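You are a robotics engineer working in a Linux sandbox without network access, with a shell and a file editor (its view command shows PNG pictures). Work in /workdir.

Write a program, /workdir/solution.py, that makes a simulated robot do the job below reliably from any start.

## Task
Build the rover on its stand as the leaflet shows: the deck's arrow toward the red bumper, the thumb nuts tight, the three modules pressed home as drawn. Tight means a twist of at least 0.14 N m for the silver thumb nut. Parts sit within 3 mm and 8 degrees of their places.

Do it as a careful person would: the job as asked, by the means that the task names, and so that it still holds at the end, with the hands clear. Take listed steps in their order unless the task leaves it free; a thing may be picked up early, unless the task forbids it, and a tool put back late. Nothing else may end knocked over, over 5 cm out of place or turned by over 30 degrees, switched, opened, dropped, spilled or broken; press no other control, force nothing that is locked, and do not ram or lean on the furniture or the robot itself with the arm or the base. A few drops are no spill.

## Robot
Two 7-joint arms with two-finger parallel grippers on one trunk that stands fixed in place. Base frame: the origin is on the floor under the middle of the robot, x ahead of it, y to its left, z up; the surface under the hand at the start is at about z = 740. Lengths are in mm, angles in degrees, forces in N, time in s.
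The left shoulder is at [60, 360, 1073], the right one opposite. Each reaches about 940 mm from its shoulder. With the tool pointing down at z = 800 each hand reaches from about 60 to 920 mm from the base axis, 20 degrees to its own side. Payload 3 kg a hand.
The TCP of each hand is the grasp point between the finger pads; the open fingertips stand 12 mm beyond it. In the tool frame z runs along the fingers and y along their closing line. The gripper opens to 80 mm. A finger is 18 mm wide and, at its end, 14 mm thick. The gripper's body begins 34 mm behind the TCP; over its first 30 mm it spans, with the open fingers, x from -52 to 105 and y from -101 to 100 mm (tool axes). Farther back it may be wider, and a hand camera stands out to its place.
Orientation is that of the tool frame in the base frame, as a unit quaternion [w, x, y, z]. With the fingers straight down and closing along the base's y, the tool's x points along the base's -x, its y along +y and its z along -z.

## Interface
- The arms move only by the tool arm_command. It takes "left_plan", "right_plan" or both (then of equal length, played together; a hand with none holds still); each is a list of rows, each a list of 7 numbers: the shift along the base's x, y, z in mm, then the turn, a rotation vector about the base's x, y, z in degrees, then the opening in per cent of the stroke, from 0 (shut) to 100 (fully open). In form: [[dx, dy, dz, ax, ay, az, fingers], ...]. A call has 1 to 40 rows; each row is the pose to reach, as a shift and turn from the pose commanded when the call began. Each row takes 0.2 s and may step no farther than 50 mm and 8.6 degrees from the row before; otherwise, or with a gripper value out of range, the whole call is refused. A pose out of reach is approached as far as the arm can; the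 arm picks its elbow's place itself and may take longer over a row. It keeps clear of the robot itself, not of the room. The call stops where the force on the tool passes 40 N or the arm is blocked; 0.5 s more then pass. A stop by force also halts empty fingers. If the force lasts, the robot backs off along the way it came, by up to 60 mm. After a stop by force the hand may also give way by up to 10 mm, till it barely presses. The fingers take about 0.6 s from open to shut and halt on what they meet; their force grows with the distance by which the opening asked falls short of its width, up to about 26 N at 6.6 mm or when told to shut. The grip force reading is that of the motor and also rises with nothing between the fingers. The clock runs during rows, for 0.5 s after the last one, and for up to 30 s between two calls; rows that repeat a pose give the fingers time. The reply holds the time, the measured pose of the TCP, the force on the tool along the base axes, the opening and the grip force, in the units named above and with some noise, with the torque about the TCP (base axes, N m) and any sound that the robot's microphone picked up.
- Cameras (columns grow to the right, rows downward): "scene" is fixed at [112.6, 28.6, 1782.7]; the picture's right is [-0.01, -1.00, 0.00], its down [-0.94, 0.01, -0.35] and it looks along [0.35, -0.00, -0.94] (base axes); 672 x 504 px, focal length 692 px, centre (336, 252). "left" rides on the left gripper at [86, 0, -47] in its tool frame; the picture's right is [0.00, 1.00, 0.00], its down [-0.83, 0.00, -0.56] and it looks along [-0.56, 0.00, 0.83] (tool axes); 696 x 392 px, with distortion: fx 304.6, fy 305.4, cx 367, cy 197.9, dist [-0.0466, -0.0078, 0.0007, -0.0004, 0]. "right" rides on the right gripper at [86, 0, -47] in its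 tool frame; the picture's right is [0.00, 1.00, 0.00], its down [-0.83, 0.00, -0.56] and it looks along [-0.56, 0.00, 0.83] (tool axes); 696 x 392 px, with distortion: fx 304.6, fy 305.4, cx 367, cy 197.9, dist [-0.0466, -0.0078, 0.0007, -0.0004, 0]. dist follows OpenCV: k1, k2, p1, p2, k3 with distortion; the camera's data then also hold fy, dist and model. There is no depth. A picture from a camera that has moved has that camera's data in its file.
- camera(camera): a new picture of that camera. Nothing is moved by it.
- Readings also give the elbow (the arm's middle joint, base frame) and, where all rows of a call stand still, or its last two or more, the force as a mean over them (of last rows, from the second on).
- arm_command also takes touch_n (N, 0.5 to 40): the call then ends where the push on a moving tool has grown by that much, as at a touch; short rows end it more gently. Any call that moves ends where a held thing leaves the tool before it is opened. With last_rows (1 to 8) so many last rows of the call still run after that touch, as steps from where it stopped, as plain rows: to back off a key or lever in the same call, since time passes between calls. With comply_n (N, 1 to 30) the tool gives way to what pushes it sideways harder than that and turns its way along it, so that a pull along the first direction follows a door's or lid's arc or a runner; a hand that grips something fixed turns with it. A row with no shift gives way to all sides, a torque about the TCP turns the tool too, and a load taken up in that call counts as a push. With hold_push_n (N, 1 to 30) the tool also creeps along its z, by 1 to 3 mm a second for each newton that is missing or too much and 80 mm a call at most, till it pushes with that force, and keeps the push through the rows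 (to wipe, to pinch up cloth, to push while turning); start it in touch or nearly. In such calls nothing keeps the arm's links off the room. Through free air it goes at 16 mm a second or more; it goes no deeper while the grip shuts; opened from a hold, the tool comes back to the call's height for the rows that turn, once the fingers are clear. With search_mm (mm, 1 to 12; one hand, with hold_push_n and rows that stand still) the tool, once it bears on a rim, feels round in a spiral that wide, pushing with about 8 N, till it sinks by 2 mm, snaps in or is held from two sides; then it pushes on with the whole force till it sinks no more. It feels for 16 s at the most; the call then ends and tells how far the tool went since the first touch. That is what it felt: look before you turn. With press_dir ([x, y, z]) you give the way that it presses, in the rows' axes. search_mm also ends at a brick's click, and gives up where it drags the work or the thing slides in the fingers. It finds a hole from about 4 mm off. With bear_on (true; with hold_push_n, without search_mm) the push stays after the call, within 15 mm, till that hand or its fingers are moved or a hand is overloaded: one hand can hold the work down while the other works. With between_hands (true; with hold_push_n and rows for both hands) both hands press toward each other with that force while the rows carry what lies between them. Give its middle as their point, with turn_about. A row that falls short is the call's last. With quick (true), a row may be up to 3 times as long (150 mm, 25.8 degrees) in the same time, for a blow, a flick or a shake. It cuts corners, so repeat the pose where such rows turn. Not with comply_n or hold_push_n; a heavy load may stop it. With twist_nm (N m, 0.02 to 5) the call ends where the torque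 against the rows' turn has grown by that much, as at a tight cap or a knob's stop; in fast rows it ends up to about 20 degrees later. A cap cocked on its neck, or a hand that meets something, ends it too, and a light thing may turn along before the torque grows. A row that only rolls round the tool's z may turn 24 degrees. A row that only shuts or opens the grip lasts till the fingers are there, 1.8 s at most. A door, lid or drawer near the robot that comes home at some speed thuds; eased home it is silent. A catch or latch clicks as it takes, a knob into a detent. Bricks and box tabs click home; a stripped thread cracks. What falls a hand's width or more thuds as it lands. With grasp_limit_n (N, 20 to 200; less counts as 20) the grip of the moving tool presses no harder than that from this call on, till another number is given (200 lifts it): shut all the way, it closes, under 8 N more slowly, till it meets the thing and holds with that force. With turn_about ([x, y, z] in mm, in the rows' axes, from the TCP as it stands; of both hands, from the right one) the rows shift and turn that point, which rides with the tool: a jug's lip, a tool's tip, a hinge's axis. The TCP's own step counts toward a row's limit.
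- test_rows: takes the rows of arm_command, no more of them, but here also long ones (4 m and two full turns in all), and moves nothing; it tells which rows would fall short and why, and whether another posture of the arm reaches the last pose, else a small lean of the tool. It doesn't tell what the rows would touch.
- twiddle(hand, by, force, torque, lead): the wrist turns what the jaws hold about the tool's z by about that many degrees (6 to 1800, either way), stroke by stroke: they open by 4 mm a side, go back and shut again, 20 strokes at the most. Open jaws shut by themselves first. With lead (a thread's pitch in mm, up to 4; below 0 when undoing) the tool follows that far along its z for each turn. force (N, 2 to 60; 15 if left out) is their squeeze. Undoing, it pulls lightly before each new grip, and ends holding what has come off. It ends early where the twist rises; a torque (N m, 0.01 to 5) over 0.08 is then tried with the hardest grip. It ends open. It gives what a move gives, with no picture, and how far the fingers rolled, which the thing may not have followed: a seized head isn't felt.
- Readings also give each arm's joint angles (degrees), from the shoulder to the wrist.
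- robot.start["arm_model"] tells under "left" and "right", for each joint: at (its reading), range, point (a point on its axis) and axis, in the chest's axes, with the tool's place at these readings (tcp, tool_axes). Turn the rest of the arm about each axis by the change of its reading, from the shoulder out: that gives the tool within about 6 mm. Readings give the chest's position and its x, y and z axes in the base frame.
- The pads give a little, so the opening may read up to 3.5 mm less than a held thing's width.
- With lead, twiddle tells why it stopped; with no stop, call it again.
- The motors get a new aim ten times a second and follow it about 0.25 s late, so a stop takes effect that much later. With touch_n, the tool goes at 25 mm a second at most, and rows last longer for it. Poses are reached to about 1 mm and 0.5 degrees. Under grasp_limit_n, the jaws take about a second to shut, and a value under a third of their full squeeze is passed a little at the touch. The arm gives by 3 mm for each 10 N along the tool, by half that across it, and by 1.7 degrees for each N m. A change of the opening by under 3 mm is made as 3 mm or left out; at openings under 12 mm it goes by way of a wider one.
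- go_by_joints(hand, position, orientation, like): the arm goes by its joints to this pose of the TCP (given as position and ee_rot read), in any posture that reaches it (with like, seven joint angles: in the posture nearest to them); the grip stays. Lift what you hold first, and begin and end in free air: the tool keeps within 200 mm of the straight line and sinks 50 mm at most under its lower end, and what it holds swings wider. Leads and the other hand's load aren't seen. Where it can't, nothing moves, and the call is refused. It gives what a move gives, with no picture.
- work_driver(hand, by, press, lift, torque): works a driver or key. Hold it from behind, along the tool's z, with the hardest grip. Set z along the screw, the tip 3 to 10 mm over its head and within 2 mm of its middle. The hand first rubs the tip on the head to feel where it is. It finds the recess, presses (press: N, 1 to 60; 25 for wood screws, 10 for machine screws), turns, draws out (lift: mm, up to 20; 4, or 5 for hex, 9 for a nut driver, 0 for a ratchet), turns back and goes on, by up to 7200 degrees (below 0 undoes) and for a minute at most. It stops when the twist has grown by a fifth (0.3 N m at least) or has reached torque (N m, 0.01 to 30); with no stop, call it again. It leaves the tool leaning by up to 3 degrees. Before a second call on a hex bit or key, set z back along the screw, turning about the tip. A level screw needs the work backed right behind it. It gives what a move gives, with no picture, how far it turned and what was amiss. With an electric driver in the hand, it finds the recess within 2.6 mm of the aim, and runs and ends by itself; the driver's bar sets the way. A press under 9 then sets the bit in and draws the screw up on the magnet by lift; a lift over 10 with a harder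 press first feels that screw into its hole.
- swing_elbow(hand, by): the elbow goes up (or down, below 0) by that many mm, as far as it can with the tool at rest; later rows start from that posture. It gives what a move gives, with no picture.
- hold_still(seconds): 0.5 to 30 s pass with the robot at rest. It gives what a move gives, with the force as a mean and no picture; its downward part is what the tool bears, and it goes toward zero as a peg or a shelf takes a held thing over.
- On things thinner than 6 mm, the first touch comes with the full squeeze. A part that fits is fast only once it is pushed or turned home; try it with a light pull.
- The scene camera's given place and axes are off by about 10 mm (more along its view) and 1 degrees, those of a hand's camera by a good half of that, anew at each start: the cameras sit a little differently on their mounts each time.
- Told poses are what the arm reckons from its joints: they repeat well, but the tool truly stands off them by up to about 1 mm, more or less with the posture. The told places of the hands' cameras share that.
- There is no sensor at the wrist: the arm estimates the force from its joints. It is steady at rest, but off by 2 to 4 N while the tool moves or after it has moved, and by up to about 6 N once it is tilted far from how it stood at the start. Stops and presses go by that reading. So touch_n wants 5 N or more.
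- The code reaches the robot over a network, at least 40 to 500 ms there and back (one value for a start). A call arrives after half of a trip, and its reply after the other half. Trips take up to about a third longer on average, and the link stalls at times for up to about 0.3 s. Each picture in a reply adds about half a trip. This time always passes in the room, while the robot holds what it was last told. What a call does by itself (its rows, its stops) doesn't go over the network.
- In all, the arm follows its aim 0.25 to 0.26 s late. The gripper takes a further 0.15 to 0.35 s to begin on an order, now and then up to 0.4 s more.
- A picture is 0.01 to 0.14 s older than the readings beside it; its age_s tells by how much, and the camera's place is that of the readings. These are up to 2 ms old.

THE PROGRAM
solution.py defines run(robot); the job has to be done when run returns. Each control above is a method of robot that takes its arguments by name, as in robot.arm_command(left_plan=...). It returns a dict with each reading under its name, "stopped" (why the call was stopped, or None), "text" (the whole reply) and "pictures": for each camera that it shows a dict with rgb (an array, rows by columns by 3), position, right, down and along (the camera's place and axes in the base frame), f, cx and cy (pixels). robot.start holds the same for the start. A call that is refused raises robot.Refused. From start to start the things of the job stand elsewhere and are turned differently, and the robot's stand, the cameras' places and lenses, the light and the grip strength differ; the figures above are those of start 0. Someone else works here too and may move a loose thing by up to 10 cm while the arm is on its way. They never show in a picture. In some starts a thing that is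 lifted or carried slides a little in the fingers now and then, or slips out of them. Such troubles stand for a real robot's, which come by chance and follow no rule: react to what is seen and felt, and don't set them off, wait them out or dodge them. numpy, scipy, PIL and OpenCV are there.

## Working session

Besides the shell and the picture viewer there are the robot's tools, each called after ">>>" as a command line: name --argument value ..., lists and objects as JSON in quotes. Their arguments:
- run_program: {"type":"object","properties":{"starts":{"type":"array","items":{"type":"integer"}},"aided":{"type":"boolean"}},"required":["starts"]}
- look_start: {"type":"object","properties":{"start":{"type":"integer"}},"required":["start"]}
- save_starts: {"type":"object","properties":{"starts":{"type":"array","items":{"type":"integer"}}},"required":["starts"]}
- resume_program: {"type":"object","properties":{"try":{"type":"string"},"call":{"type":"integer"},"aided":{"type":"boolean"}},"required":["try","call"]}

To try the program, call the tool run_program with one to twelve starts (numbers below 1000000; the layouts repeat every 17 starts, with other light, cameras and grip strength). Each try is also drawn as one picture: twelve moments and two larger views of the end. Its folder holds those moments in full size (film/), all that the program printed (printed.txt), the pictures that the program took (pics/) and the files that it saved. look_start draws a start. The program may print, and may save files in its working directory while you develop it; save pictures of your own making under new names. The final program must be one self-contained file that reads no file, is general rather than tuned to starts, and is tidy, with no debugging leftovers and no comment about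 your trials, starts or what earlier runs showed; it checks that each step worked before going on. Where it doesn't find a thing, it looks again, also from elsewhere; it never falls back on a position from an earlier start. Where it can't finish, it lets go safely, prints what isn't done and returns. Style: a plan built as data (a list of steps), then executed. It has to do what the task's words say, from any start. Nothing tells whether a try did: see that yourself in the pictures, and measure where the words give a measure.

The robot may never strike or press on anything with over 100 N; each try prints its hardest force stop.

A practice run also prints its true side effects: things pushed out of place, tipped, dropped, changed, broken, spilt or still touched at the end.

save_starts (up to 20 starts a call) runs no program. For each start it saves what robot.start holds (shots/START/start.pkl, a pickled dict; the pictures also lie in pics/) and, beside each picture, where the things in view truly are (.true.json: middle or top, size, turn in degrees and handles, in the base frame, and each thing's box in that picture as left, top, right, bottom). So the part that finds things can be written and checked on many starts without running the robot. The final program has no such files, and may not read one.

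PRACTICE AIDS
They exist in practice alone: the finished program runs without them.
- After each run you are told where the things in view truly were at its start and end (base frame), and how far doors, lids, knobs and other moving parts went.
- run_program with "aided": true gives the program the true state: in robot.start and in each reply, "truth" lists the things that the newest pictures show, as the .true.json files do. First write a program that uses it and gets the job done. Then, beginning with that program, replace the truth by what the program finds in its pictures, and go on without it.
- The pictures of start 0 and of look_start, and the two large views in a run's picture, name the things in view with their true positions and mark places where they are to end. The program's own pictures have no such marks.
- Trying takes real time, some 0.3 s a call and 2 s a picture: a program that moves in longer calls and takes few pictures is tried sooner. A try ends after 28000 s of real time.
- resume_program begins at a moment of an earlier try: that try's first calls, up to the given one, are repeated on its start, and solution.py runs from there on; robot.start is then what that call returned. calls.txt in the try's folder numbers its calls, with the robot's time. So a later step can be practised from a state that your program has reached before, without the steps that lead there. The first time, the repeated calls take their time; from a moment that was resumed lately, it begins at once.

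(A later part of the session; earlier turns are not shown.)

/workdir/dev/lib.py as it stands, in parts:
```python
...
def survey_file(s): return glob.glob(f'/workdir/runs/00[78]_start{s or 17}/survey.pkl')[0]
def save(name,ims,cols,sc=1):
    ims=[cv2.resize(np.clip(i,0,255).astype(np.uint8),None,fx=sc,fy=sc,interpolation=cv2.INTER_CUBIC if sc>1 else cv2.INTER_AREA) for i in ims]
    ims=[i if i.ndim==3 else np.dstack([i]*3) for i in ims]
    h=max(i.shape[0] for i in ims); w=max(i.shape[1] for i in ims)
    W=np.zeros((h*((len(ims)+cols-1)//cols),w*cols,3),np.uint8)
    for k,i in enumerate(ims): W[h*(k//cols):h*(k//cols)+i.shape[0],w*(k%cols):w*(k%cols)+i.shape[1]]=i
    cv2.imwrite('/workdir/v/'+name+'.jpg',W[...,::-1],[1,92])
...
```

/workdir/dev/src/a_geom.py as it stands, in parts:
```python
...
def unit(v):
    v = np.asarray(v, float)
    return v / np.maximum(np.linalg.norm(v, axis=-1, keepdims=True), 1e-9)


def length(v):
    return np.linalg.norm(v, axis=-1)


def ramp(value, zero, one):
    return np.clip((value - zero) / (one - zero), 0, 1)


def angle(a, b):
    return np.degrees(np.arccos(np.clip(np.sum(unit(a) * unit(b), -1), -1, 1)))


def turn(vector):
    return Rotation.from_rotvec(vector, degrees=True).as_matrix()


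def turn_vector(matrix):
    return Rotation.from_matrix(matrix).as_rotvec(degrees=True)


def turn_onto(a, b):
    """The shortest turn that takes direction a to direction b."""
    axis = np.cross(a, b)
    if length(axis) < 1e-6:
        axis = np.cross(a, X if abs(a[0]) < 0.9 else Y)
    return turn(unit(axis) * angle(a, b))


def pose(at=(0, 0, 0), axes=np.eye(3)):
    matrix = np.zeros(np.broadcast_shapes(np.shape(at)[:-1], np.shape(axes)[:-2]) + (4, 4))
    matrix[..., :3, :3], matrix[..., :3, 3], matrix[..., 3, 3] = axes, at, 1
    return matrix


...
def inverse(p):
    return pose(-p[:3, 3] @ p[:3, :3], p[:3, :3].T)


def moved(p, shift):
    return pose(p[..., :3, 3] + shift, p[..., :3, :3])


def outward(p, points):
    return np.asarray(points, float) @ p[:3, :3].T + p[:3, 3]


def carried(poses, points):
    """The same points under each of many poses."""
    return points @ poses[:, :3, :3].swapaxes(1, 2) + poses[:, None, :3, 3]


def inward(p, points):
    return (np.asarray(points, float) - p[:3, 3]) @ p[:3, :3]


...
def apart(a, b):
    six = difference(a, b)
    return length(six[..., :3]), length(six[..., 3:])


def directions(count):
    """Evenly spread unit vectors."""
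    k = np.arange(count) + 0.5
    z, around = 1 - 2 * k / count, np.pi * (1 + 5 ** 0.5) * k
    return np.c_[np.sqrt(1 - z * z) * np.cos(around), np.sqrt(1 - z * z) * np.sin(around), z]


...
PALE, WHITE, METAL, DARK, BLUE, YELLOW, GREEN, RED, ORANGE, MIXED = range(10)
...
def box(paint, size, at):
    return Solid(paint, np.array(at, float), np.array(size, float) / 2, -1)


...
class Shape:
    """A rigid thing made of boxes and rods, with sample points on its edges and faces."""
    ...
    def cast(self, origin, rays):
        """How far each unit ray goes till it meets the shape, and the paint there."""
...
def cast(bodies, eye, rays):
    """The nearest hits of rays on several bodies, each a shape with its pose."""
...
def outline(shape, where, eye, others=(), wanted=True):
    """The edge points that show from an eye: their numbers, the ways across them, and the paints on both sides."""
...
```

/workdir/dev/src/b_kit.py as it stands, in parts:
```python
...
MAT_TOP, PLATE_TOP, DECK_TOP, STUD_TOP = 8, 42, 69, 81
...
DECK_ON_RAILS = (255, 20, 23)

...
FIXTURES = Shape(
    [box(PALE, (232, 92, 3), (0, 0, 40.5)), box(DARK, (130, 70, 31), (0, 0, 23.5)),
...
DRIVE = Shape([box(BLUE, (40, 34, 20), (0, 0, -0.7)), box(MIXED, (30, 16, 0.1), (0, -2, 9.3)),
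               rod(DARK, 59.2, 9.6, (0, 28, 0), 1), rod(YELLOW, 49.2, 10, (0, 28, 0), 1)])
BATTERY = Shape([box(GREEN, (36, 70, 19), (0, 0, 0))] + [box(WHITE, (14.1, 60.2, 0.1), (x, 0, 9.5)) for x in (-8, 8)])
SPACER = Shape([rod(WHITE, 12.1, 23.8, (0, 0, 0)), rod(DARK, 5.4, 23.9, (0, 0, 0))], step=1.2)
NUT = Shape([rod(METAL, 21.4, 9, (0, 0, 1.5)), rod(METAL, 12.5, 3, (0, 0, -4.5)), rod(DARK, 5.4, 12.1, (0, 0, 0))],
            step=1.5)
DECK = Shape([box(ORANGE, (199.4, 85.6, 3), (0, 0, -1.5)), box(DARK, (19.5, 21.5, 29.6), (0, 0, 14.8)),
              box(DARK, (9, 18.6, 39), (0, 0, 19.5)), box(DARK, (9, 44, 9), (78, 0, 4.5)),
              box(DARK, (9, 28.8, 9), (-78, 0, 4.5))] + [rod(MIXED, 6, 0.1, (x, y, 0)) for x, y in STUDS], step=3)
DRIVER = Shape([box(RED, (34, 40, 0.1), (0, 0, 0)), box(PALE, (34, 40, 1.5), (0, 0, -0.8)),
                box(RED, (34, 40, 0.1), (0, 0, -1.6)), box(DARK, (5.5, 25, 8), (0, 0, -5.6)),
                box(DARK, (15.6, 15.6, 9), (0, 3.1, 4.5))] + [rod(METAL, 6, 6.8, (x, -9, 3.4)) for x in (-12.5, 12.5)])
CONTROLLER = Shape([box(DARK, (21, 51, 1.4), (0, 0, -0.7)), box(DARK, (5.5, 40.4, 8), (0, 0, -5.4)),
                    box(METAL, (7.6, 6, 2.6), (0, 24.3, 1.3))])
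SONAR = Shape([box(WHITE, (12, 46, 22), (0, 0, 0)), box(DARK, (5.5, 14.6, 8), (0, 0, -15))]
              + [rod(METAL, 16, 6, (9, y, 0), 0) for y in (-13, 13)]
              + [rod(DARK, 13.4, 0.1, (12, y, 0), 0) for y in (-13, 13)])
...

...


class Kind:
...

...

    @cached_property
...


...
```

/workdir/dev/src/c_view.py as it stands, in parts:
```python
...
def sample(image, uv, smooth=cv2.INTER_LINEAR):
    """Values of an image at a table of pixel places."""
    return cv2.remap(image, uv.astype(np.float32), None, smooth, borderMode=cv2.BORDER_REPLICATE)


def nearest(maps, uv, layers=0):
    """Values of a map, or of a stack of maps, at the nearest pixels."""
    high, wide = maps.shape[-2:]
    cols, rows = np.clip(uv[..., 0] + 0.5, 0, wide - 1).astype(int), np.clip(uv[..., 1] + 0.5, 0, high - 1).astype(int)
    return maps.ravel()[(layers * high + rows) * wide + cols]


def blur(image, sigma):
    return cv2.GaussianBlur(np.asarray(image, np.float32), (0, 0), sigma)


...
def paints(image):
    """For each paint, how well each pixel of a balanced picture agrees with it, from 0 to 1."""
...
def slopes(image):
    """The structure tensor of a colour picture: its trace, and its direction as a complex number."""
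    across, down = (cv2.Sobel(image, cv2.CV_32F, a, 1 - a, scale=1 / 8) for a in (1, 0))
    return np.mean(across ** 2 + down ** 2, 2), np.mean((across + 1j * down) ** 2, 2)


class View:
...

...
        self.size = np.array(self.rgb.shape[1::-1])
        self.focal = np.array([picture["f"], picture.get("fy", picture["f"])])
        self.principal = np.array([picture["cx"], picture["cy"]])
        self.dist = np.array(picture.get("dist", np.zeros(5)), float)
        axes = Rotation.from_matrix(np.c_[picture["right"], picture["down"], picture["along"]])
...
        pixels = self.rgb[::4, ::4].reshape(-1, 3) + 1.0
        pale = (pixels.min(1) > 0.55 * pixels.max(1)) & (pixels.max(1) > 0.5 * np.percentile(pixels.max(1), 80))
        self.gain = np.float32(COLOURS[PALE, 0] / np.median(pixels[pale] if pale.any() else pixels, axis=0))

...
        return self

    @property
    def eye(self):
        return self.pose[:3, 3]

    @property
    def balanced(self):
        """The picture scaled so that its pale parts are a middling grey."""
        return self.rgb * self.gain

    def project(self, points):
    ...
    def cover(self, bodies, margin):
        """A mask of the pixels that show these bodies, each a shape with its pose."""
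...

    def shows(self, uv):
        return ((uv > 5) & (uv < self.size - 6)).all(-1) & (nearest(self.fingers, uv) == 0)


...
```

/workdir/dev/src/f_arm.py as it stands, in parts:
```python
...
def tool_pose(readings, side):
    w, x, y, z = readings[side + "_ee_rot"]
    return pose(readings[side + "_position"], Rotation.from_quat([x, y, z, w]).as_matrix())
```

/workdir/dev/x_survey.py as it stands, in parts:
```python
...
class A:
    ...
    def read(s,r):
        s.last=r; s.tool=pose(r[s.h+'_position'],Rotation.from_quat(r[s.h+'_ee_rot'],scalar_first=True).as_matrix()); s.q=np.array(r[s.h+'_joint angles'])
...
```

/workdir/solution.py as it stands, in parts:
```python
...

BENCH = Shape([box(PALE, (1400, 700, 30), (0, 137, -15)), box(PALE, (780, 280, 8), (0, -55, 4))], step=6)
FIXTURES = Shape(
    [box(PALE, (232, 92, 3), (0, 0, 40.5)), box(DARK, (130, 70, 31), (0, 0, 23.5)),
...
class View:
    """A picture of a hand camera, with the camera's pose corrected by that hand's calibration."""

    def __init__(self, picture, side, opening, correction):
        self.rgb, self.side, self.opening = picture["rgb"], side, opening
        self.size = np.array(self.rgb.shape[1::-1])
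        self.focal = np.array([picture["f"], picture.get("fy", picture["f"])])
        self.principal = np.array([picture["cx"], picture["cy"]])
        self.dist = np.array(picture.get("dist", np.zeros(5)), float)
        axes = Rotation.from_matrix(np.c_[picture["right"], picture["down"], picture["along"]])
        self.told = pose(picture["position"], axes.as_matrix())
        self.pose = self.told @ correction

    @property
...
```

View /workdir/v/o.jpg

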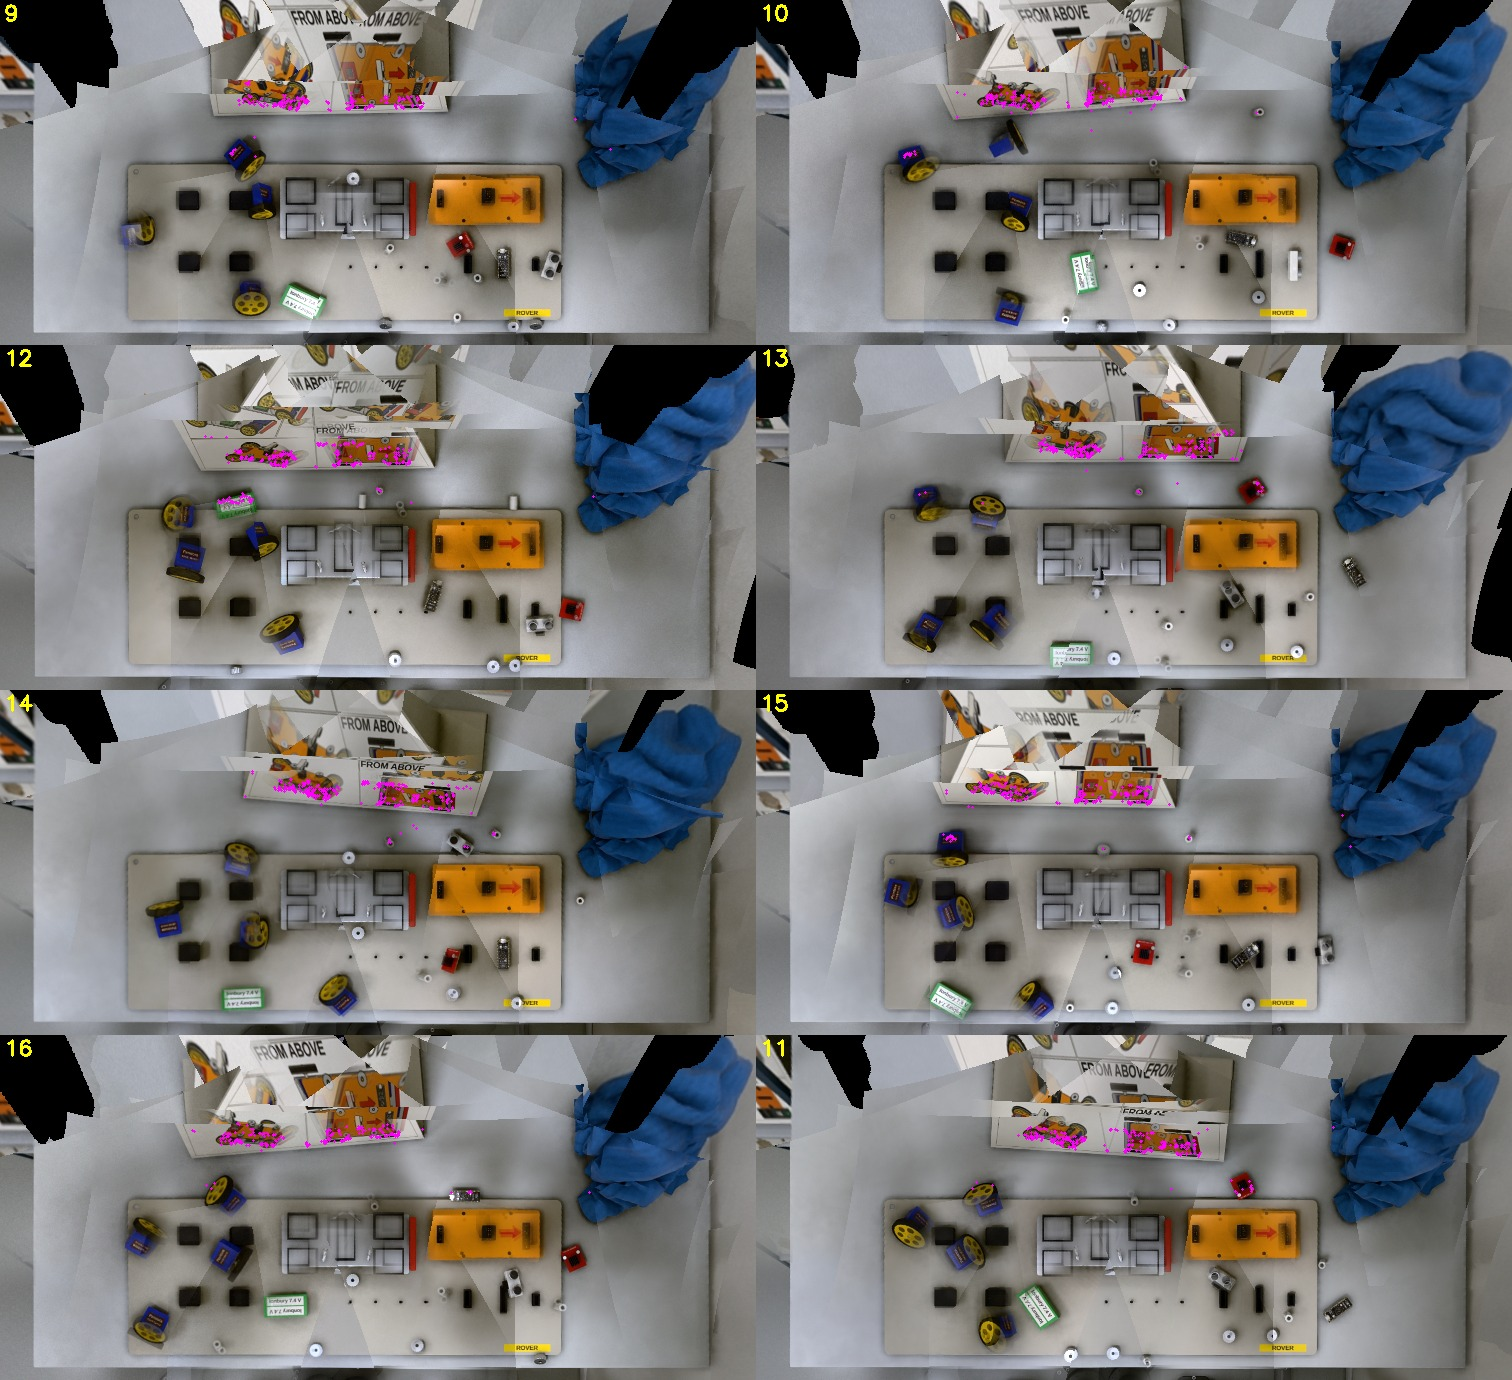

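```bash
cd /workdir
python - <<'E'
s=open('/workdir/dev/src/c_view.py').read()
s=s.replace('''    """A picture of a hand camera, with the camera's pose corrected by that hand's calibration."""

    def __init__(self, picture, tool, opening, correction):
        self.rgb, self.tool, self.opening = picture["rgb"], tool, opening
''','''    """A picture of a hand camera, with the poses of the camera and of the tool."""

    def __init__(self, picture, tool, opening):
        self.rgb, self.opening = picture["rgb"], opening
''').replace('''        self.told = pose(picture["position"], axes.as_matrix())
        self.pose = self.told @ correction
''','''        self.pose = self.told = pose(picture["position"], axes.as_matrix())
        self.tool = self.told_tool = tool
''').replace('''    @property
    def eye(self):''','''    def placed(self, frame, correction):
        """Gives the poses in another frame, the camera's with its calibration."""
        self.pose, self.tool = inverse(frame) @ self.told @ correction, inverse(frame) @ self.told_tool
        self.__dict__.pop("fingers", None)
        return self

    @property
    def eye(self):''')
open('/workdir/dev/src/c_view.py','w').write(s)
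s=open('/workdir/dev/src/b_kit.py').read()
s=s.replace('''BENCH = Shape([box(PALE, (1400, 700, 30), (0, 137, -15)), box(PALE, (780, 280, 8), (0, -55, 4))], step=6)
''','''TABLE, MAT = box(PALE, (1220, 700, 30), (50, 137, -15)), box(PALE, (780, 280, MAT_TOP), (0, -55, MAT_TOP / 2))
BENCH = Shape([TABLE, MAT], step=6)
''')
s+='''

Grip = namedtuple("Grip", "centre across width face")


class Kind:
    """A sort of part: how it looks, where jaws hold it, which ways up it can rest, and which turns leave it alike."""

    def __init__(self, name, shape, grips, rests, alike=(0 * Z,)):
        self.name, self.shape, self.grips = name, shape, grips
        self.rests, self.alike = unit(rests), pose(axes=turn(np.array(alike)))
        self.skin = np.concatenate([shape.faces(3)[0], *shape.rims])
        self.corners = self.skin[np.unique(np.argmax(self.skin @ directions(80).T, 0))]

    @cached_property
    def sketches(self):
        """For each direction of sight: edge points, their tangents, face points, their paints, and both weights."""
        shape, rows = self.shape, []
        points, normals, areas, colours = shape.faces(shape.step)
        for sight in SIGHTS:
            eye = shape.middle + 200 * sight
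            shown = outline(shape, np.eye(4), eye)[0]
            drawn = length(np.cross(shape.edges[1][shown], sight))
            bare = shape.cast(eye, unit(points - eye))[0] > length(points - eye) - 0.05
            telling = bare * areas * abs(normals @ sight) * np.where(colours > METAL, 1, 0.12)
            e, f = (np.searchsorted(np.cumsum(w), (np.arange(48) + 0.5) / 48 * w.sum()) for w in (drawn, telling))
            rows.append((shape.edges[0][shown[e]], shape.edges[1][shown[e]], points[f], colours[f], drawn.sum(), telling.sum()))
        edges, tangents, faces, colours, drawn, telling = map(np.array, zip(*rows))
        return *(np.float32(p.swapaxes(1, 2)) for p in (edges, tangents, faces)), colours, drawn / drawn.mean(), telling / telling.mean()


SIGHTS = directions(160)
ROUND = [a * Z for a in range(0, 360, 15)]
FLIPS = [180 * turn(a * Z) @ X for a in np.arange(0, 180, 7.5)]
KINDS = {kind.name: kind for kind in [
    Kind("wheel drive", DRIVE, [], [(0, 0.44, 0.9), (0.97, 0.24, 0), (-0.97, 0.24, 0), Y, -Y, (0, 0.47, -0.88)]),
    Kind("battery", BATTERY, [], [Z, X, -X, Y, -Y, -Z], [0 * Z, 180 * Z]),
    Kind("motor driver", DRIVER, [], [Z, (0.5, 0, 0.87), (-0.5, 0, 0.87), -Z]),
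    Kind("controller", CONTROLLER, [], [Z, (1, 0, 1), (-1, 0, 1), -Z]),
    Kind("range sensor", SONAR, [], [Z, X, Y, -Y, -X, -Z]),
    Kind("thumb nut", NUT, [], [Z, X, -Z], ROUND),
    Kind("spacer", SPACER, [], [Z, X], ROUND + FLIPS),
    Kind("deck", DECK, [], [Z]),
]}
'''
open('/workdir/dev/src/b_kit.py','w').write(s)
E
cat > dev/src/e_find.py <<'E'


# ---------------------------------------------------------------- finding parts

RANDOM = np.random.default_rng(0)
PATCH = 96
Patch = namedtuple("Patch", "view camera gains doubled shown")
Finding = namedtuple("Finding", "score share kind pose")


def aimed_patch(view, spot, radius, others):
    """A small picture aimed at a spot: what speaks for each paint, and for edges, beyond what known bodies explain."""
    far, axes = length(spot - view.eye), view.pose[:3, :3] @ turn_onto(Z, inward(view.pose, spot))
    focal, middle = 22 * far / radius, (PATCH - 1) / 2
    steps = (np.arange(PATCH) - middle) / focal
    rays = unit(np.dstack([*np.meshgrid(steps, steps), np.ones((PATCH, PATCH))])) @ axes.T
    uv = view.project(view.eye + far * rays)
    image = sample(blur(view.balanced, max(0.6, 0.5 * view.focal[0] / focal)), uv)
    depth, behind = (a.reshape(PATCH, PATCH) for a in cast(others, view.eye, rays.reshape(-1, 3)))
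    backed = np.isfinite(BENCH.cast(view.eye, rays.reshape(-1, 3))[0]).reshape(PATCH, PATCH)
    shown = view.shows(uv) & (depth > far - 0.3 * radius)
    maps = paints(image)
    gains = (maps - np.where(backed, np.take_along_axis(maps, behind[None], 0), 0.8)) * shown
    power, direction = slopes(image)
    known = cv2.morphologyEx(np.uint8(behind + np.isfinite(depth)), cv2.MORPH_GRADIENT, np.ones((3, 3))) > 0
    doubled = direction / (power + 3 * np.sqrt(power) + 2) * shown * np.where(known, 0.3, 1)
    camera = np.array([[focal, 0, middle], [0, focal, middle], Z]) @ inverse(pose(view.eye, axes))[:3]
    return Patch(view, camera, gains, doubled, shown[PATCH // 2 - 12:PATCH // 2 + 12, PATCH // 2 - 12:PATCH // 2 + 12].mean())


def score_poses(kind, poses, patches, sigma):
    """How well the pictures speak for a part in each of these poses."""
    edges, tangents, faces, colours, drawn, telling = kind.sketches
    total = np.zeros(len(poses))
    for patch in patches:
        sight = np.einsum("nji,nj->ni", poses[:, :3, :3], patch.view.eye - poses[:, :3, 3]) - kind.shape.middle
        k = np.argmax(sight @ SIGHTS.T, 1)
        camera = np.float32(patch.camera @ poses)
        e, f = (camera[..., :3] @ points[k] + camera[..., 3:] for points in (edges, faces))
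        t = camera[..., :3] @ tangents[k]
        e, f = e[:, :2] / e[:, 2:], f[:, :2] / f[:, 2:]
        u, v = (t[:, :2] - e * t[:, 2:]).swapaxes(0, 1)
        met = nearest(blur(patch.doubled.real, sigma) + 1j * blur(patch.doubled.imag, sigma), e.swapaxes(1, 2))
        total += drawn[k] * np.mean((met.real * (v * v - u * u) - 2 * met.imag * u * v) / (u * u + v * v + 1e-6), 1)
        gains = np.array([blur(gain, sigma) for gain in patch.gains])
        total += telling[k] * nearest(gains, f.swapaxes(1, 2), colours[k]).mean(1)
    return total / (sum(patch.shown for patch in patches) + 0.1)


def best_views(views, spot, radius, others, count):
    """Near views of a spot that little hides, from directions as different as may be."""
    worth = []
    for view in views:
        probes = spot + 0.6 * radius * directions(14)
        bare = cast(others, view.eye, unit(probes - view.eye))[0] > length(spot - view.eye) - 0.3 * radius
        worth.append(ramp(np.mean(bare & view.shows(view.project(probes))), 0.3, 1) / length(spot - view.eye) ** 2)
    worth, sights, chosen = np.array(worth), np.array([view.eye - spot for view in views]), []
    while len(chosen) < count and worth.max() > 0:
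        chosen.append(worth.argmax())
        worth *= ramp(angle(sights, sights[chosen[-1]]), 1, 45)
    return [views[k] for k in chosen]


def unlike(kind, a, b):
    """How far poses b are from pose a, in mm and degrees, where the part's symmetry is granted."""
    if len(kind.alike) < len(ROUND):
        turned = np.min([apart(a @ alike, b)[1] for alike in kind.alike], 0)
    else:
        turned = np.min([angle(s * a[:3, 2], b[..., :3, 2]) for s in np.unique(np.rint(kind.alike[:, 2, 2]))], 0)
    return length(b[..., :3, 3] - a[:3, 3]), turned


def shaken(kind, poses, mm, degrees):
    """Poses shifted, and turned about the part's middle, by chance."""
    six = RANDOM.normal(size=(len(poses), 6)) * np.repeat([mm, degrees], 3) * RANDOM.uniform(0.2, 1.2, (len(poses), 1))
    return poses @ pose(kind.shape.middle) @ pose(six[:, :3], turn(six[:, 3:])) @ pose(-kind.shape.middle)


def resting_poses(kind, spot, spread, relief, count=5000):
    """Poses in which a part may lie near a spot."""
    upright = np.array([turn_onto(rest, Z) for rest in kind.rests])
    tilts = RANDOM.normal(size=(count, 3)) * RANDOM.choice([0, 0, 12, 30], (count, 1))
    chosen = (len(upright) * RANDOM.random(count) ** 1.7).astype(int)
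    axes = turn(RANDOM.uniform(0, 360, (count, 1)) * Z) @ turn(tilts) @ upright[chosen]
    poses = pose(spot + RANDOM.normal(size=(count, 3)) * spread - axes @ kind.shape.middle, axes)
    corners = carried(poses, kind.corners)
    ground = np.where(RANDOM.random((count, 1)) < 0.5, relief.at(corners), BARE_BENCH.at(corners))
    return moved(poses, (np.maximum(ground, 0) - corners[..., 2]).max(1)[:, None] * Z)


def search(kind, spot, guesses, views, others):
    """The pose of a part near a spot that the pictures speak most for."""
    radius = kind.shape.radius
    views = best_views(views, spot, radius, others, 4)
    patches = [aimed_patch(view, spot, radius, others) for view in views]

    def leaders(poses, sigma, count):
        scores, kept = score_poses(kind, poses, patches, sigma), []
        poses = poses[np.argsort(-scores)[:20 * count]]
        while len(poses) and len(kept) < count:
            kept.append(poses[0])
            mm, degrees = unlike(kind, poses[0], poses)
            poses = poses[(mm > 0.25 * radius) | (degrees > 25)]
        return np.array(kept)

    def climb(poses, sigma, sizes):
        for size in sizes:
            brood = shaken(kind, np.repeat(poses, 50, 0), size * radius, 90 * size)
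            brood[::50] = poses
            scores = score_poses(kind, brood, patches, sigma).reshape(-1, 50)
            poses = brood[50 * np.arange(len(poses)) + scores.argmax(1)]
        return poses

    poses = leaders(climb(leaders(guesses, 1.8, 20), 1.2, (0.12, 0.09, 0.06)), 1, 4)
    if score_poses(kind, poses, patches, 0.6).max() < 0.3:
        return Finding(0, 0, kind, poses[0])
    over = pose(kind.shape.middle) @ pose(axes=turn([180 * X, 180 * Y, 180 * Z, 90 * Z, -90 * Z])) @ pose(-kind.shape.middle)
    poses = leaders(climb(np.concatenate([poses, poses[0] @ over]), 0.7, (0.08, 0.06, 0.04, 0.03, 0.02)), 0.6, 3)
    fits = [fit(kind.shape, start, views, others, (2, 5), (2.5, 1.5)) for start in poses]
    scores = score_poses(kind, np.array([where for where, _ in fits]), patches, 0.6)
    return max((Finding(score, share, kind, where) for score, (where, share) in zip(scores, fits)),
               key=lambda finding: finding.score + 0.5 * finding.share)


class Relief:
    """The heights of the workplace, in cells of a millimetre."""

    ORIGIN, SIZE = np.array([-700, -330]), (1460, 830)

    def __init__(self, heights=None):
        self.heights = np.full(self.SIZE[::-1], -200, np.float32) if heights is None else heights

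    def at(self, points):
        return nearest(self.heights, points[..., :2] - self.ORIGIN)

    def plus(self, bodies):
        heights = self.heights.copy()
        for shape, where in bodies:
            corners = outward(where, list(itertools.product(*zip(shape.low, shape.high))))[:, :2] - self.ORIGIN
            (left, top), (right, bottom) = np.clip([corners.min(0), corners.max(0) + 2], 0, self.SIZE).astype(int)
            rows, cols = (grid.ravel() for grid in np.mgrid[top:bottom, left:right])
            eye = np.r_[corners.mean(0) + self.ORIGIN, 1e6]
            for k in range(0, len(rows), 20000):
                cells = rows[k:k + 20000], cols[k:k + 20000]
                rays = unit(np.c_[np.transpose(cells[::-1]) + self.ORIGIN, 0 * cells[0]] - eye)
                heights[cells] = np.maximum(heights[cells], eye[2] + rays[:, 2] * cast([(shape, where)], eye, rays)[0])
        return Relief(heights)


BARE_BENCH = Relief().plus([(BENCH, np.eye(4))])


def odd_spots(views, bodies, relief):
    """Places, the plainest first, where the pictures agree on something that the known bodies don't explain."""
    cell, levels = 4, (5, 13, 22, 32)
    low, high = TABLE.centre - TABLE.half, TABLE.centre + TABLE.half
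    grid = np.stack(np.meshgrid(np.arange(low[0] + 20, high[0] - 40, cell), np.arange(low[1] + 3, 260, cell), levels), -1)
    grid[..., 2] += np.where(relief.at(grid) < 90, relief.at(grid), 0)
    votes, weights = 0, 0.3
    for view in views:
        uv = view.project(grid)
        weight = view.shows(uv) * (1 - nearest(view.cover(bodies, 5), uv)) * np.minimum(250 / length(grid - view.eye), 1.3) ** 4
        votes, weights = votes + weight * nearest(view.busy, uv / 2), weights + weight
    odd = ndimage.gaussian_filter(votes / weights, (1.2, 1.2, 0))
    wide = odd + 0.5 * ndimage.gaussian_filter(odd, (3, 3, 0))
    peaks = (wide == ndimage.maximum_filter(wide, (7, 7, 9))) & (odd > 0.2)
    order = np.argsort(-wide[peaks])
    return grid[peaks][order], wide[peaks][order]


def locate_leaflet(points):
    """The slanted board behind the mat, from the points that were seen on it."""
    points = points[(points[:, 1] > 130) & (points[:, 2] > 8) & (abs(points[:, 0]) < 450)]
    best = (12, [])
    for yaw, slope in itertools.product(range(-20, 21), range(35, 76, 5)):
        axes = turn(yaw * Z) @ turn(slope * X)
        local = points @ axes
        level = np.median(local[:, 2]) if len(points) else 0
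        flat = local[abs(local[:, 2] - level) < 2.5]
        if len(flat) > best[0]:
            middle = np.percentile(flat[:, 0], (2, 98)).mean(), 160 - level / np.tan(np.radians(slope)), level
            best = (len(flat), [(LEAFLET, pose(axes @ middle, axes))])
    return best[1]


def locate_clutter(views):
    """Large coloured things that lie on the table beside the mat."""
    cell = 10
    low, high = TABLE.centre - TABLE.half, TABLE.centre + TABLE.half
    grid = np.dstack(np.meshgrid(np.arange(low[0], high[0], cell), np.arange(low[1], 400, cell), 15.0))
    votes, count = 0, 0.1
    for view in views:
        uv = view.project(grid)
        colours = sample(view.balanced, uv)
        votes, count = votes + view.shows(uv) * (colours.min(2) < 0.55 * colours.max(2)), count + view.shows(uv)
    labels, _ = ndimage.label((votes / count > 0.6) & (BARE_BENCH.at(grid) < 1))
    large = (labels > 0) & (np.bincount(labels.ravel())[labels] > 120)
    strips = [grid[run][:, 0] for run in ndimage.find_objects(ndimage.label(large, [(0, 1, 0)] * 3)[0])]
    solids = [box(MIXED, (2 * cell, cell * (len(strip) + 1), 50), strip.mean(0)) for strip in strips]
    return [(Shape(solids, step=20), np.eye(4))] if solids else []
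E
python - <<'E'
s=open('/workdir/dev/src/c_view.py').read()
s=s.replace('''    def shows(self, uv):''','''    @cached_property
    def busy(self):
        """At half size: how much each pixel is coloured, or amid corners and curves."""
        image = blur(self.balanced, 0.7)
        power, direction = slopes(image)
        corners = blur(power, 3) - np.hypot(blur(direction.real, 3), blur(direction.imag, 3))
        coloured = paints(image[::2, ::2])[[BLUE, YELLOW, GREEN, RED]].max(0)
        return np.float16(np.maximum(ramp(np.sqrt(abs(corners[::2, ::2])), 1.5, 6), coloured))

    def shows(self, uv):''')
open('/workdir/dev/src/c_view.py','w').write(s)
s=open('/workdir/dev/src/b_kit.py').read()
s=s.replace('''FIXTURES = Shape(''','''LEAFLET = Shape([box(MIXED, (490, 330, 6), (0, 0, 0))], step=10)
FIXTURES = Shape(''')
open('/workdir/dev/src/b_kit.py','w').write(s)
E
cd dev && cat >> lib.py <<'E'
TRUTH=pickle.load(open('/workdir/dev/truth.pkl','rb'))
NAMES={'wheel drive':'wheel drive','rover battery':'battery','motor driver':'motor driver','rover controller':'controller','range sensor':'range sensor','silver thumb nut':'thumb nut','deck spacer':'spacer','rover deck':'deck'}
def true_kit(s): return pose(np.array([x['centre'] for x in TRUTH[s%17] if x['name']=='rover deck'][0])+(-20,255,-41),turn(-90*Z))
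def load(s):
    d=pickle.load(open(survey_file(s),'rb')); c=pickle.load(open(f'/workdir/dev/cache/cal{s}.pkl','rb')); K=pose(c['K'][:3,3],turn(turn_vector(c['K'][:3,:3])*Z))
    return [View(e['pic'],tool_pose(e['read'],e['hand']),80).placed(K,c['C'][e['hand']]) for e in d['log']],K,inward(K,c['pts'])
E
cat > t_spots.py <<'E'
from lib import *
for s in eval(sys.argv[1]):
    vs,K,pts=load(s); t=time.time()
    lf=locate_leaflet(pts); cl=locate_clutter(vs)
    B=[(FIXTURES,np.eye(4)),(DECK,pose(DECK_ON_RAILS))]+lf+cl; R=BARE_BENCH.plus(B); t1=time.time()
    sp,w=odd_spots(vs,B,BARE_BENCH); t2=time.time()
    tr=[x for x in TRUTH[s] if x['name'] in NAMES and x['name']!='rover deck']; c=inward(K,[x['centre'] for x in tr]); D=length(c[:,None,:2]-sp[None,:,:2])
    print(s,len(sp),round(t1-t,1),round(t2-t1,1),lf and turn_vector(lf[0][1][:3,:3]).round(),cl and cl[0][0].low,' '.join(f"{NAMES[x['name']][:3]}:{d.min():.0f}/{w[d.argmin()]:.2f}" for x,d in zip(tr,D) if d.min()>7 or w[d.argmin()]<.6),'| extra',' '.join(f'({p[0]:.0f},{p[1]:.0f}){v:.2f}' for p,v,d in zip(sp,w,D.min(0)) if d>35),flush=True)
E
(python t_spots.py "range(0,17,2)" & python t_spots.py "range(1,17,2)"; wait) | sort -n
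```

```text
0 42 0.2 1.2 [60. -4. -7.] [400.  37. -10.] whe:16/1.21 whe:11/1.29 whe:15/1.24 bat:8/1.35 mot:14/1.19 con:10/1.29 | extra (272,102)1.24 (104,46)0.73 (112,-14)0.69 (-540,110)0.66 (112,18)0.64 (-540,194)0.56 (284,58)0.54 (-540,166)0.52 (-296,-86)0.45 (-92,22)0.44 (-28,50)0.39 (-372,70)0.38 (12,-98)0.35 (-92,-26)0.32 (164,-14)0.31 (156,66)0.28 (-540,34)0.28 (-524,26)0.28 (-540,-34)0.27 (224,126)0.25 (152,-210)0.24 (388,78)0.24
1 38 0.2 1.1 [60. -1. -2.] [400.  37. -10.] whe:18/0.88 whe:10/1.10 whe:8/1.18 whe:9/1.18 thu:10/1.17 thu:8/1.21 thu:7/1.12 mot:11/1.20 con:10/1.27 | extra (400,-126)1.26 (-540,130)0.50 (-372,70)0.42 (-540,-210)0.41 (108,30)0.33 (144,-98)0.31 (-96,30)0.29 (-532,34)0.29 (-44,50)0.27 (20,50)0.26 (-540,-30)0.26 (112,-6)0.25 (-16,50)0.25 (68,50)0.25 (8,-94)0.25 (-92,-30)0.24
2 39 0.1 1.1 [60.  2.  3.] [400.  37. -10.] whe:11/1.21 whe:15/1.16 whe:13/1.12 whe:20/1.35 thu:8/1.24 mot:14/1.28 con:12/1.26 | extra (416,-122)1.22 (-376,70)0.53 (92,50)0.43 (-540,114)0.39 (-540,134)0.39 (-36,50)0.38 (68,54)0.38 (352,-14)0.37 (-540,-210)0.34 (8,-102)0.32 (368,-210)0.31 (-72,50)0.30 (-236,-210)0.30 (-532,34)0.30 (100,-102)0.28 (120,-30)0.27 (116,2)0.27
3 32 0.2 1.1 [60. -2. -3.] [410.  37. -10.] whe:18/0.90 whe:18/1.28 whe:18/1.23 whe:19/1.09 bat:22/1.31 spa:8/0.87 mot:10/1.20 con:7/1.19 | extra (292,98)1.25 (288,58)0.72 (-540,210)0.51 (-540,122)0.49 (-376,70)0.39 (-540,-210)0.32 (144,-102)0.29 (100,-102)0.28 (-292,-98)0.24
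4 40 0.2 1.0 [60. -2. -3.] [400.  37. -10.] whe:7/1.35 whe:19/1.25 whe:17/1.36 whe:12/1.31 spa:9/0.61 thu:10/1.18 thu:8/1.20 mot:9/1.21 | extra (428,-62)1.23 (96,50)0.61 (108,30)0.58 (112,-18)0.57 (-40,54)0.56 (0,54)0.55 (-540,114)0.54 (68,54)0.53 (140,-190)0.47 (-96,26)0.45 (-372,70)0.44 (-540,-210)0.43 (-540,170)0.36 (-532,34)0.30 (144,-102)0.29 (56,-102)0.29 (-536,86)0.28 (-540,-34)0.27 (100,-102)0.26
5 43 0.1 1.1 [60. -1. -2.] [400.  37. -10.] whe:15/1.16 whe:15/1.23 whe:20/1.38 mot:14/1.18 | extra (420,-98)1.20 (112,-18)0.52 (-540,110)0.51 (-540,126)0.50 (108,22)0.48 (-372,70)0.40 (-100,10)0.37 (52,-102)0.33 (164,-14)0.32 (8,-102)0.31 (-528,34)0.29 (-36,50)0.27 (-176,38)0.27 (100,-102)0.27 (-540,-34)0.27 (-172,-70)0.26 (-540,178)0.25 (-208,38)0.25 (-4,50)0.24 (-264,38)0.24 (388,82)0.23
6 38 0.1 1.1 [60. -1. -2.] [400.  37. -10.] whe:11/1.25 whe:11/1.07 whe:17/1.04 whe:11/1.30 thu:8/1.18 mot:12/1.06 con:14/1.11 | extra (400,-126)1.21 (408,-106)1.20 (-540,138)0.64 (-108,6)0.49 (-372,70)0.38 (-112,38)0.36 (-540,-210)0.32 (-528,26)0.28 (56,-102)0.28 (340,-102)0.27 (100,-102)0.27 (8,-102)0.27 (-540,-34)0.26 (-292,-98)0.25 (156,66)0.23
7 37 0.2 1.1 [60.  3.  5.] [400.  37. -10.] whe:18/0.88 whe:10/1.12 whe:17/1.35 whe:11/1.14 thu:7/0.76 mot:12/1.26 con:10/1.15 | extra (-124,-210)1.36 (416,-78)1.18 (112,-2)0.86 (112,22)0.85 (-100,10)0.68 (-540,130)0.68 (-540,198)0.67 (-540,174)0.50 (-540,-210)0.35 (-296,6)0.31 (56,-102)0.30 (8,-102)0.27 (-28,54)0.27
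8 37 0.1 1.0 [ 60.  -6. -10.] [400.  37. -10.] whe:16/1.28 whe:18/1.25 whe:9/1.14 whe:12/1.28 mot:11/1.21 | extra (404,-22)1.21 (-540,134)0.63 (-540,114)0.61 (-376,70)0.44 (144,-102)0.41 (100,-98)0.39 (352,-14)0.37 (112,-18)0.34 (52,-98)0.33 (28,50)0.32 (-540,-210)0.31 (-28,50)0.31 (-528,26)0.30 (0,50)0.29 (352,-106)0.25 (368,-210)0.25 (-540,-34)0.25 (228,-114)0.24
9 37 0.1 1.0 [60.  1.  1.] [410.  37. -10.] whe:12/1.27 whe:16/1.23 thu:9/1.20 mot:11/1.24 | extra (376,-90)1.27 (368,-106)1.27 (-376,70)0.68 (144,-102)0.45 (56,-98)0.40 (100,-98)0.39 (-540,154)0.38 (-52,50)0.37 (-540,-210)0.34 (92,42)0.34 (120,-34)0.34 (12,-102)0.33 (-532,50)0.29 (-536,78)0.29 (160,66)0.27 (-540,-46)0.25
10 35 0.1 1.1 [60.  2.  4.] [410.  37. -10.] whe:17/1.27 whe:19/1.19 whe:16/1.16 whe:16/1.21 mot:12/1.13 con:8/1.28 | extra (344,-74)0.85 (348,-110)0.80 (192,-22)0.52 (144,-98)0.46 (100,-98)0.46 (56,-102)0.41 (-540,166)0.38 (-540,-210)0.30 (-532,38)0.29 (-536,54)0.29 (-540,78)0.29 (160,66)0.26 (164,-18)0.25 (-540,-50)0.25
11 36 0.1 1.1 [60. -2. -4.] [410.  37. -10.] whe:11/1.17 whe:15/1.25 whe:11/1.24 whe:20/1.14 spa:8/1.19 mot:11/1.24 | extra (208,-54)1.28 (-376,70)0.71 (260,66)0.71 (104,38)0.49 (-540,174)0.48 (-48,46)0.47 (56,-98)0.39 (100,-98)0.35 (-540,-210)0.32 (12,-98)0.32 (-540,-46)0.31 (-540,42)0.31 (144,-102)0.29 (-540,82)0.28 (160,66)0.25 (-100,22)0.24
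12 42 0.1 1.1 [60.  1.  1.] [410.  37. -10.] whe:13/1.28 whe:8/1.29 whe:21/1.04 spa:10/0.80 spa:9/0.83 mot:13/1.19 | extra (340,-118)1.26 (360,-122)1.23 (-56,50)0.88 (-40,50)0.88 (68,50)0.82 (28,50)0.81 (-376,70)0.70 (176,-18)0.60 (116,-14)0.49 (-540,178)0.46 (56,-98)0.35 (164,66)0.32 (-540,-38)0.32 (-540,-210)0.30 (100,-98)0.30 (12,-94)0.30 (-540,54)0.30 (164,38)0.29 (-72,-210)0.26 (384,82)0.25
13 34 0.2 1.1 [60.  0.  0.] [410.  37. -10.] whe:9/1.25 whe:13/1.21 whe:12/1.25 whe:17/1.17 mot:12/1.17 con:10/1.22 | extra (232,-58)1.18 (248,-78)1.15 (-376,70)0.70 (232,-18)0.61 (104,34)0.44 (84,42)0.44 (144,-102)0.35 (112,-22)0.35 (56,-98)0.35 (-40,46)0.33 (16,46)0.31 (-540,46)0.28 (-540,162)0.25 (160,66)0.23
14 37 0.2 1.1 [60. -2. -4.] [410.  37. -10.] whe:15/1.24 whe:13/1.17 whe:10/1.18 bat:9/1.23 thu:7/0.56 mot:10/1.21 con:14/0.69 | extra (216,94)1.25 (96,46)0.87 (-40,50)0.82 (28,50)0.79 (-376,70)0.72 (116,-22)0.53 (100,-98)0.40 (-100,30)0.37 (56,-98)0.36 (-100,-38)0.29 (-540,46)0.29 (180,-210)0.29 (-540,70)0.27 (8,-98)0.26 (-540,-210)0.26 (160,66)0.25
15 26 0.1 1.1 [60. -1. -1.] [410.  37. -10.] whe:17/1.25 whe:17/1.20 whe:10/1.16 whe:10/1.17 bat:13/1.27 mot:11/1.26 con:13/1.26 | extra (400,-78)1.26 (-376,70)0.68 (-540,154)0.39 (172,-22)0.37 (-540,-210)0.33 (-540,38)0.31 (-540,86)0.30 (340,-94)0.25
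16 41 0.1 1.1 [60.  3.  5.] [400.  37. -10.] whe:15/1.09 whe:20/1.16 whe:13/1.16 bat:10/1.26 thu:9/1.06 mot:14/1.24 con:8/1.25 ran:9/1.17 | extra (-376,70)0.70 (80,46)0.64 (-44,46)0.60 (8,46)0.58 (320,-22)0.44 (56,-98)0.40 (276,-18)0.40 (296,-186)0.38 (144,-102)0.38 (116,6)0.34 (340,-98)0.31 (100,-98)0.31 (-96,26)0.30 (168,54)0.28 (-540,82)0.28 (-104,-30)0.27 (-536,54)0.27 (-540,-210)0.27
```

```bash
cd /workdir/dev && cat >> lib.py <<'E'
def crop(v,spot,half,bodies=(),size=360,others=()):
    """aimed crop with outlines of bodies"""
    spot=np.array(spot,float); far=length(spot-v.eye); ax=v.pose[:3,:3]@turn_onto(Z,inward(v.pose,spot)); f=size/2*far/half
    st=(np.arange(size)-(size-1)/2)/f; rays=np.dstack([*np.meshgrid(st,st),np.ones((size,size))])@ax.T
    im=np.clip(sample(v.balanced,v.project(v.eye+far*rays),cv2.INTER_CUBIC),0,255); im=(255*(im/255)**.8).astype(np.uint8)
    for sh,P in bodies:
        k=outline(sh,P,v.eye,[b for b in list(bodies)+list(others) if b[1] is not P])[0]; c=(outward(P,sh.edges[0][k])-v.eye)@ax
        for q in c[:,:2]/c[:,2:]*f+(size-1)/2:
            if abs(q).max()<5000: cv2.circle(im,tuple(np.rint(q*8).astype(int).tolist()),6,(255,0,255),-1,cv2.LINE_AA,3)
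    return im
E
python - <<'E'
from lib import *
vs,K,pts=load(14); B=[(FIXTURES,np.eye(4)),(DECK,pose(DECK_ON_RAILS))]
save('o',[crop(vs[i],p,h,B,500) for i,p,h in [(22,(90,20,25),90),(23,(60,30,25),90),(21,(120,0,20),80),(10,(-80,20,25),90),(16,(80,-20,20),100),(12,(250,20,20),110)]],3)
E
```

```text
(no output)
```

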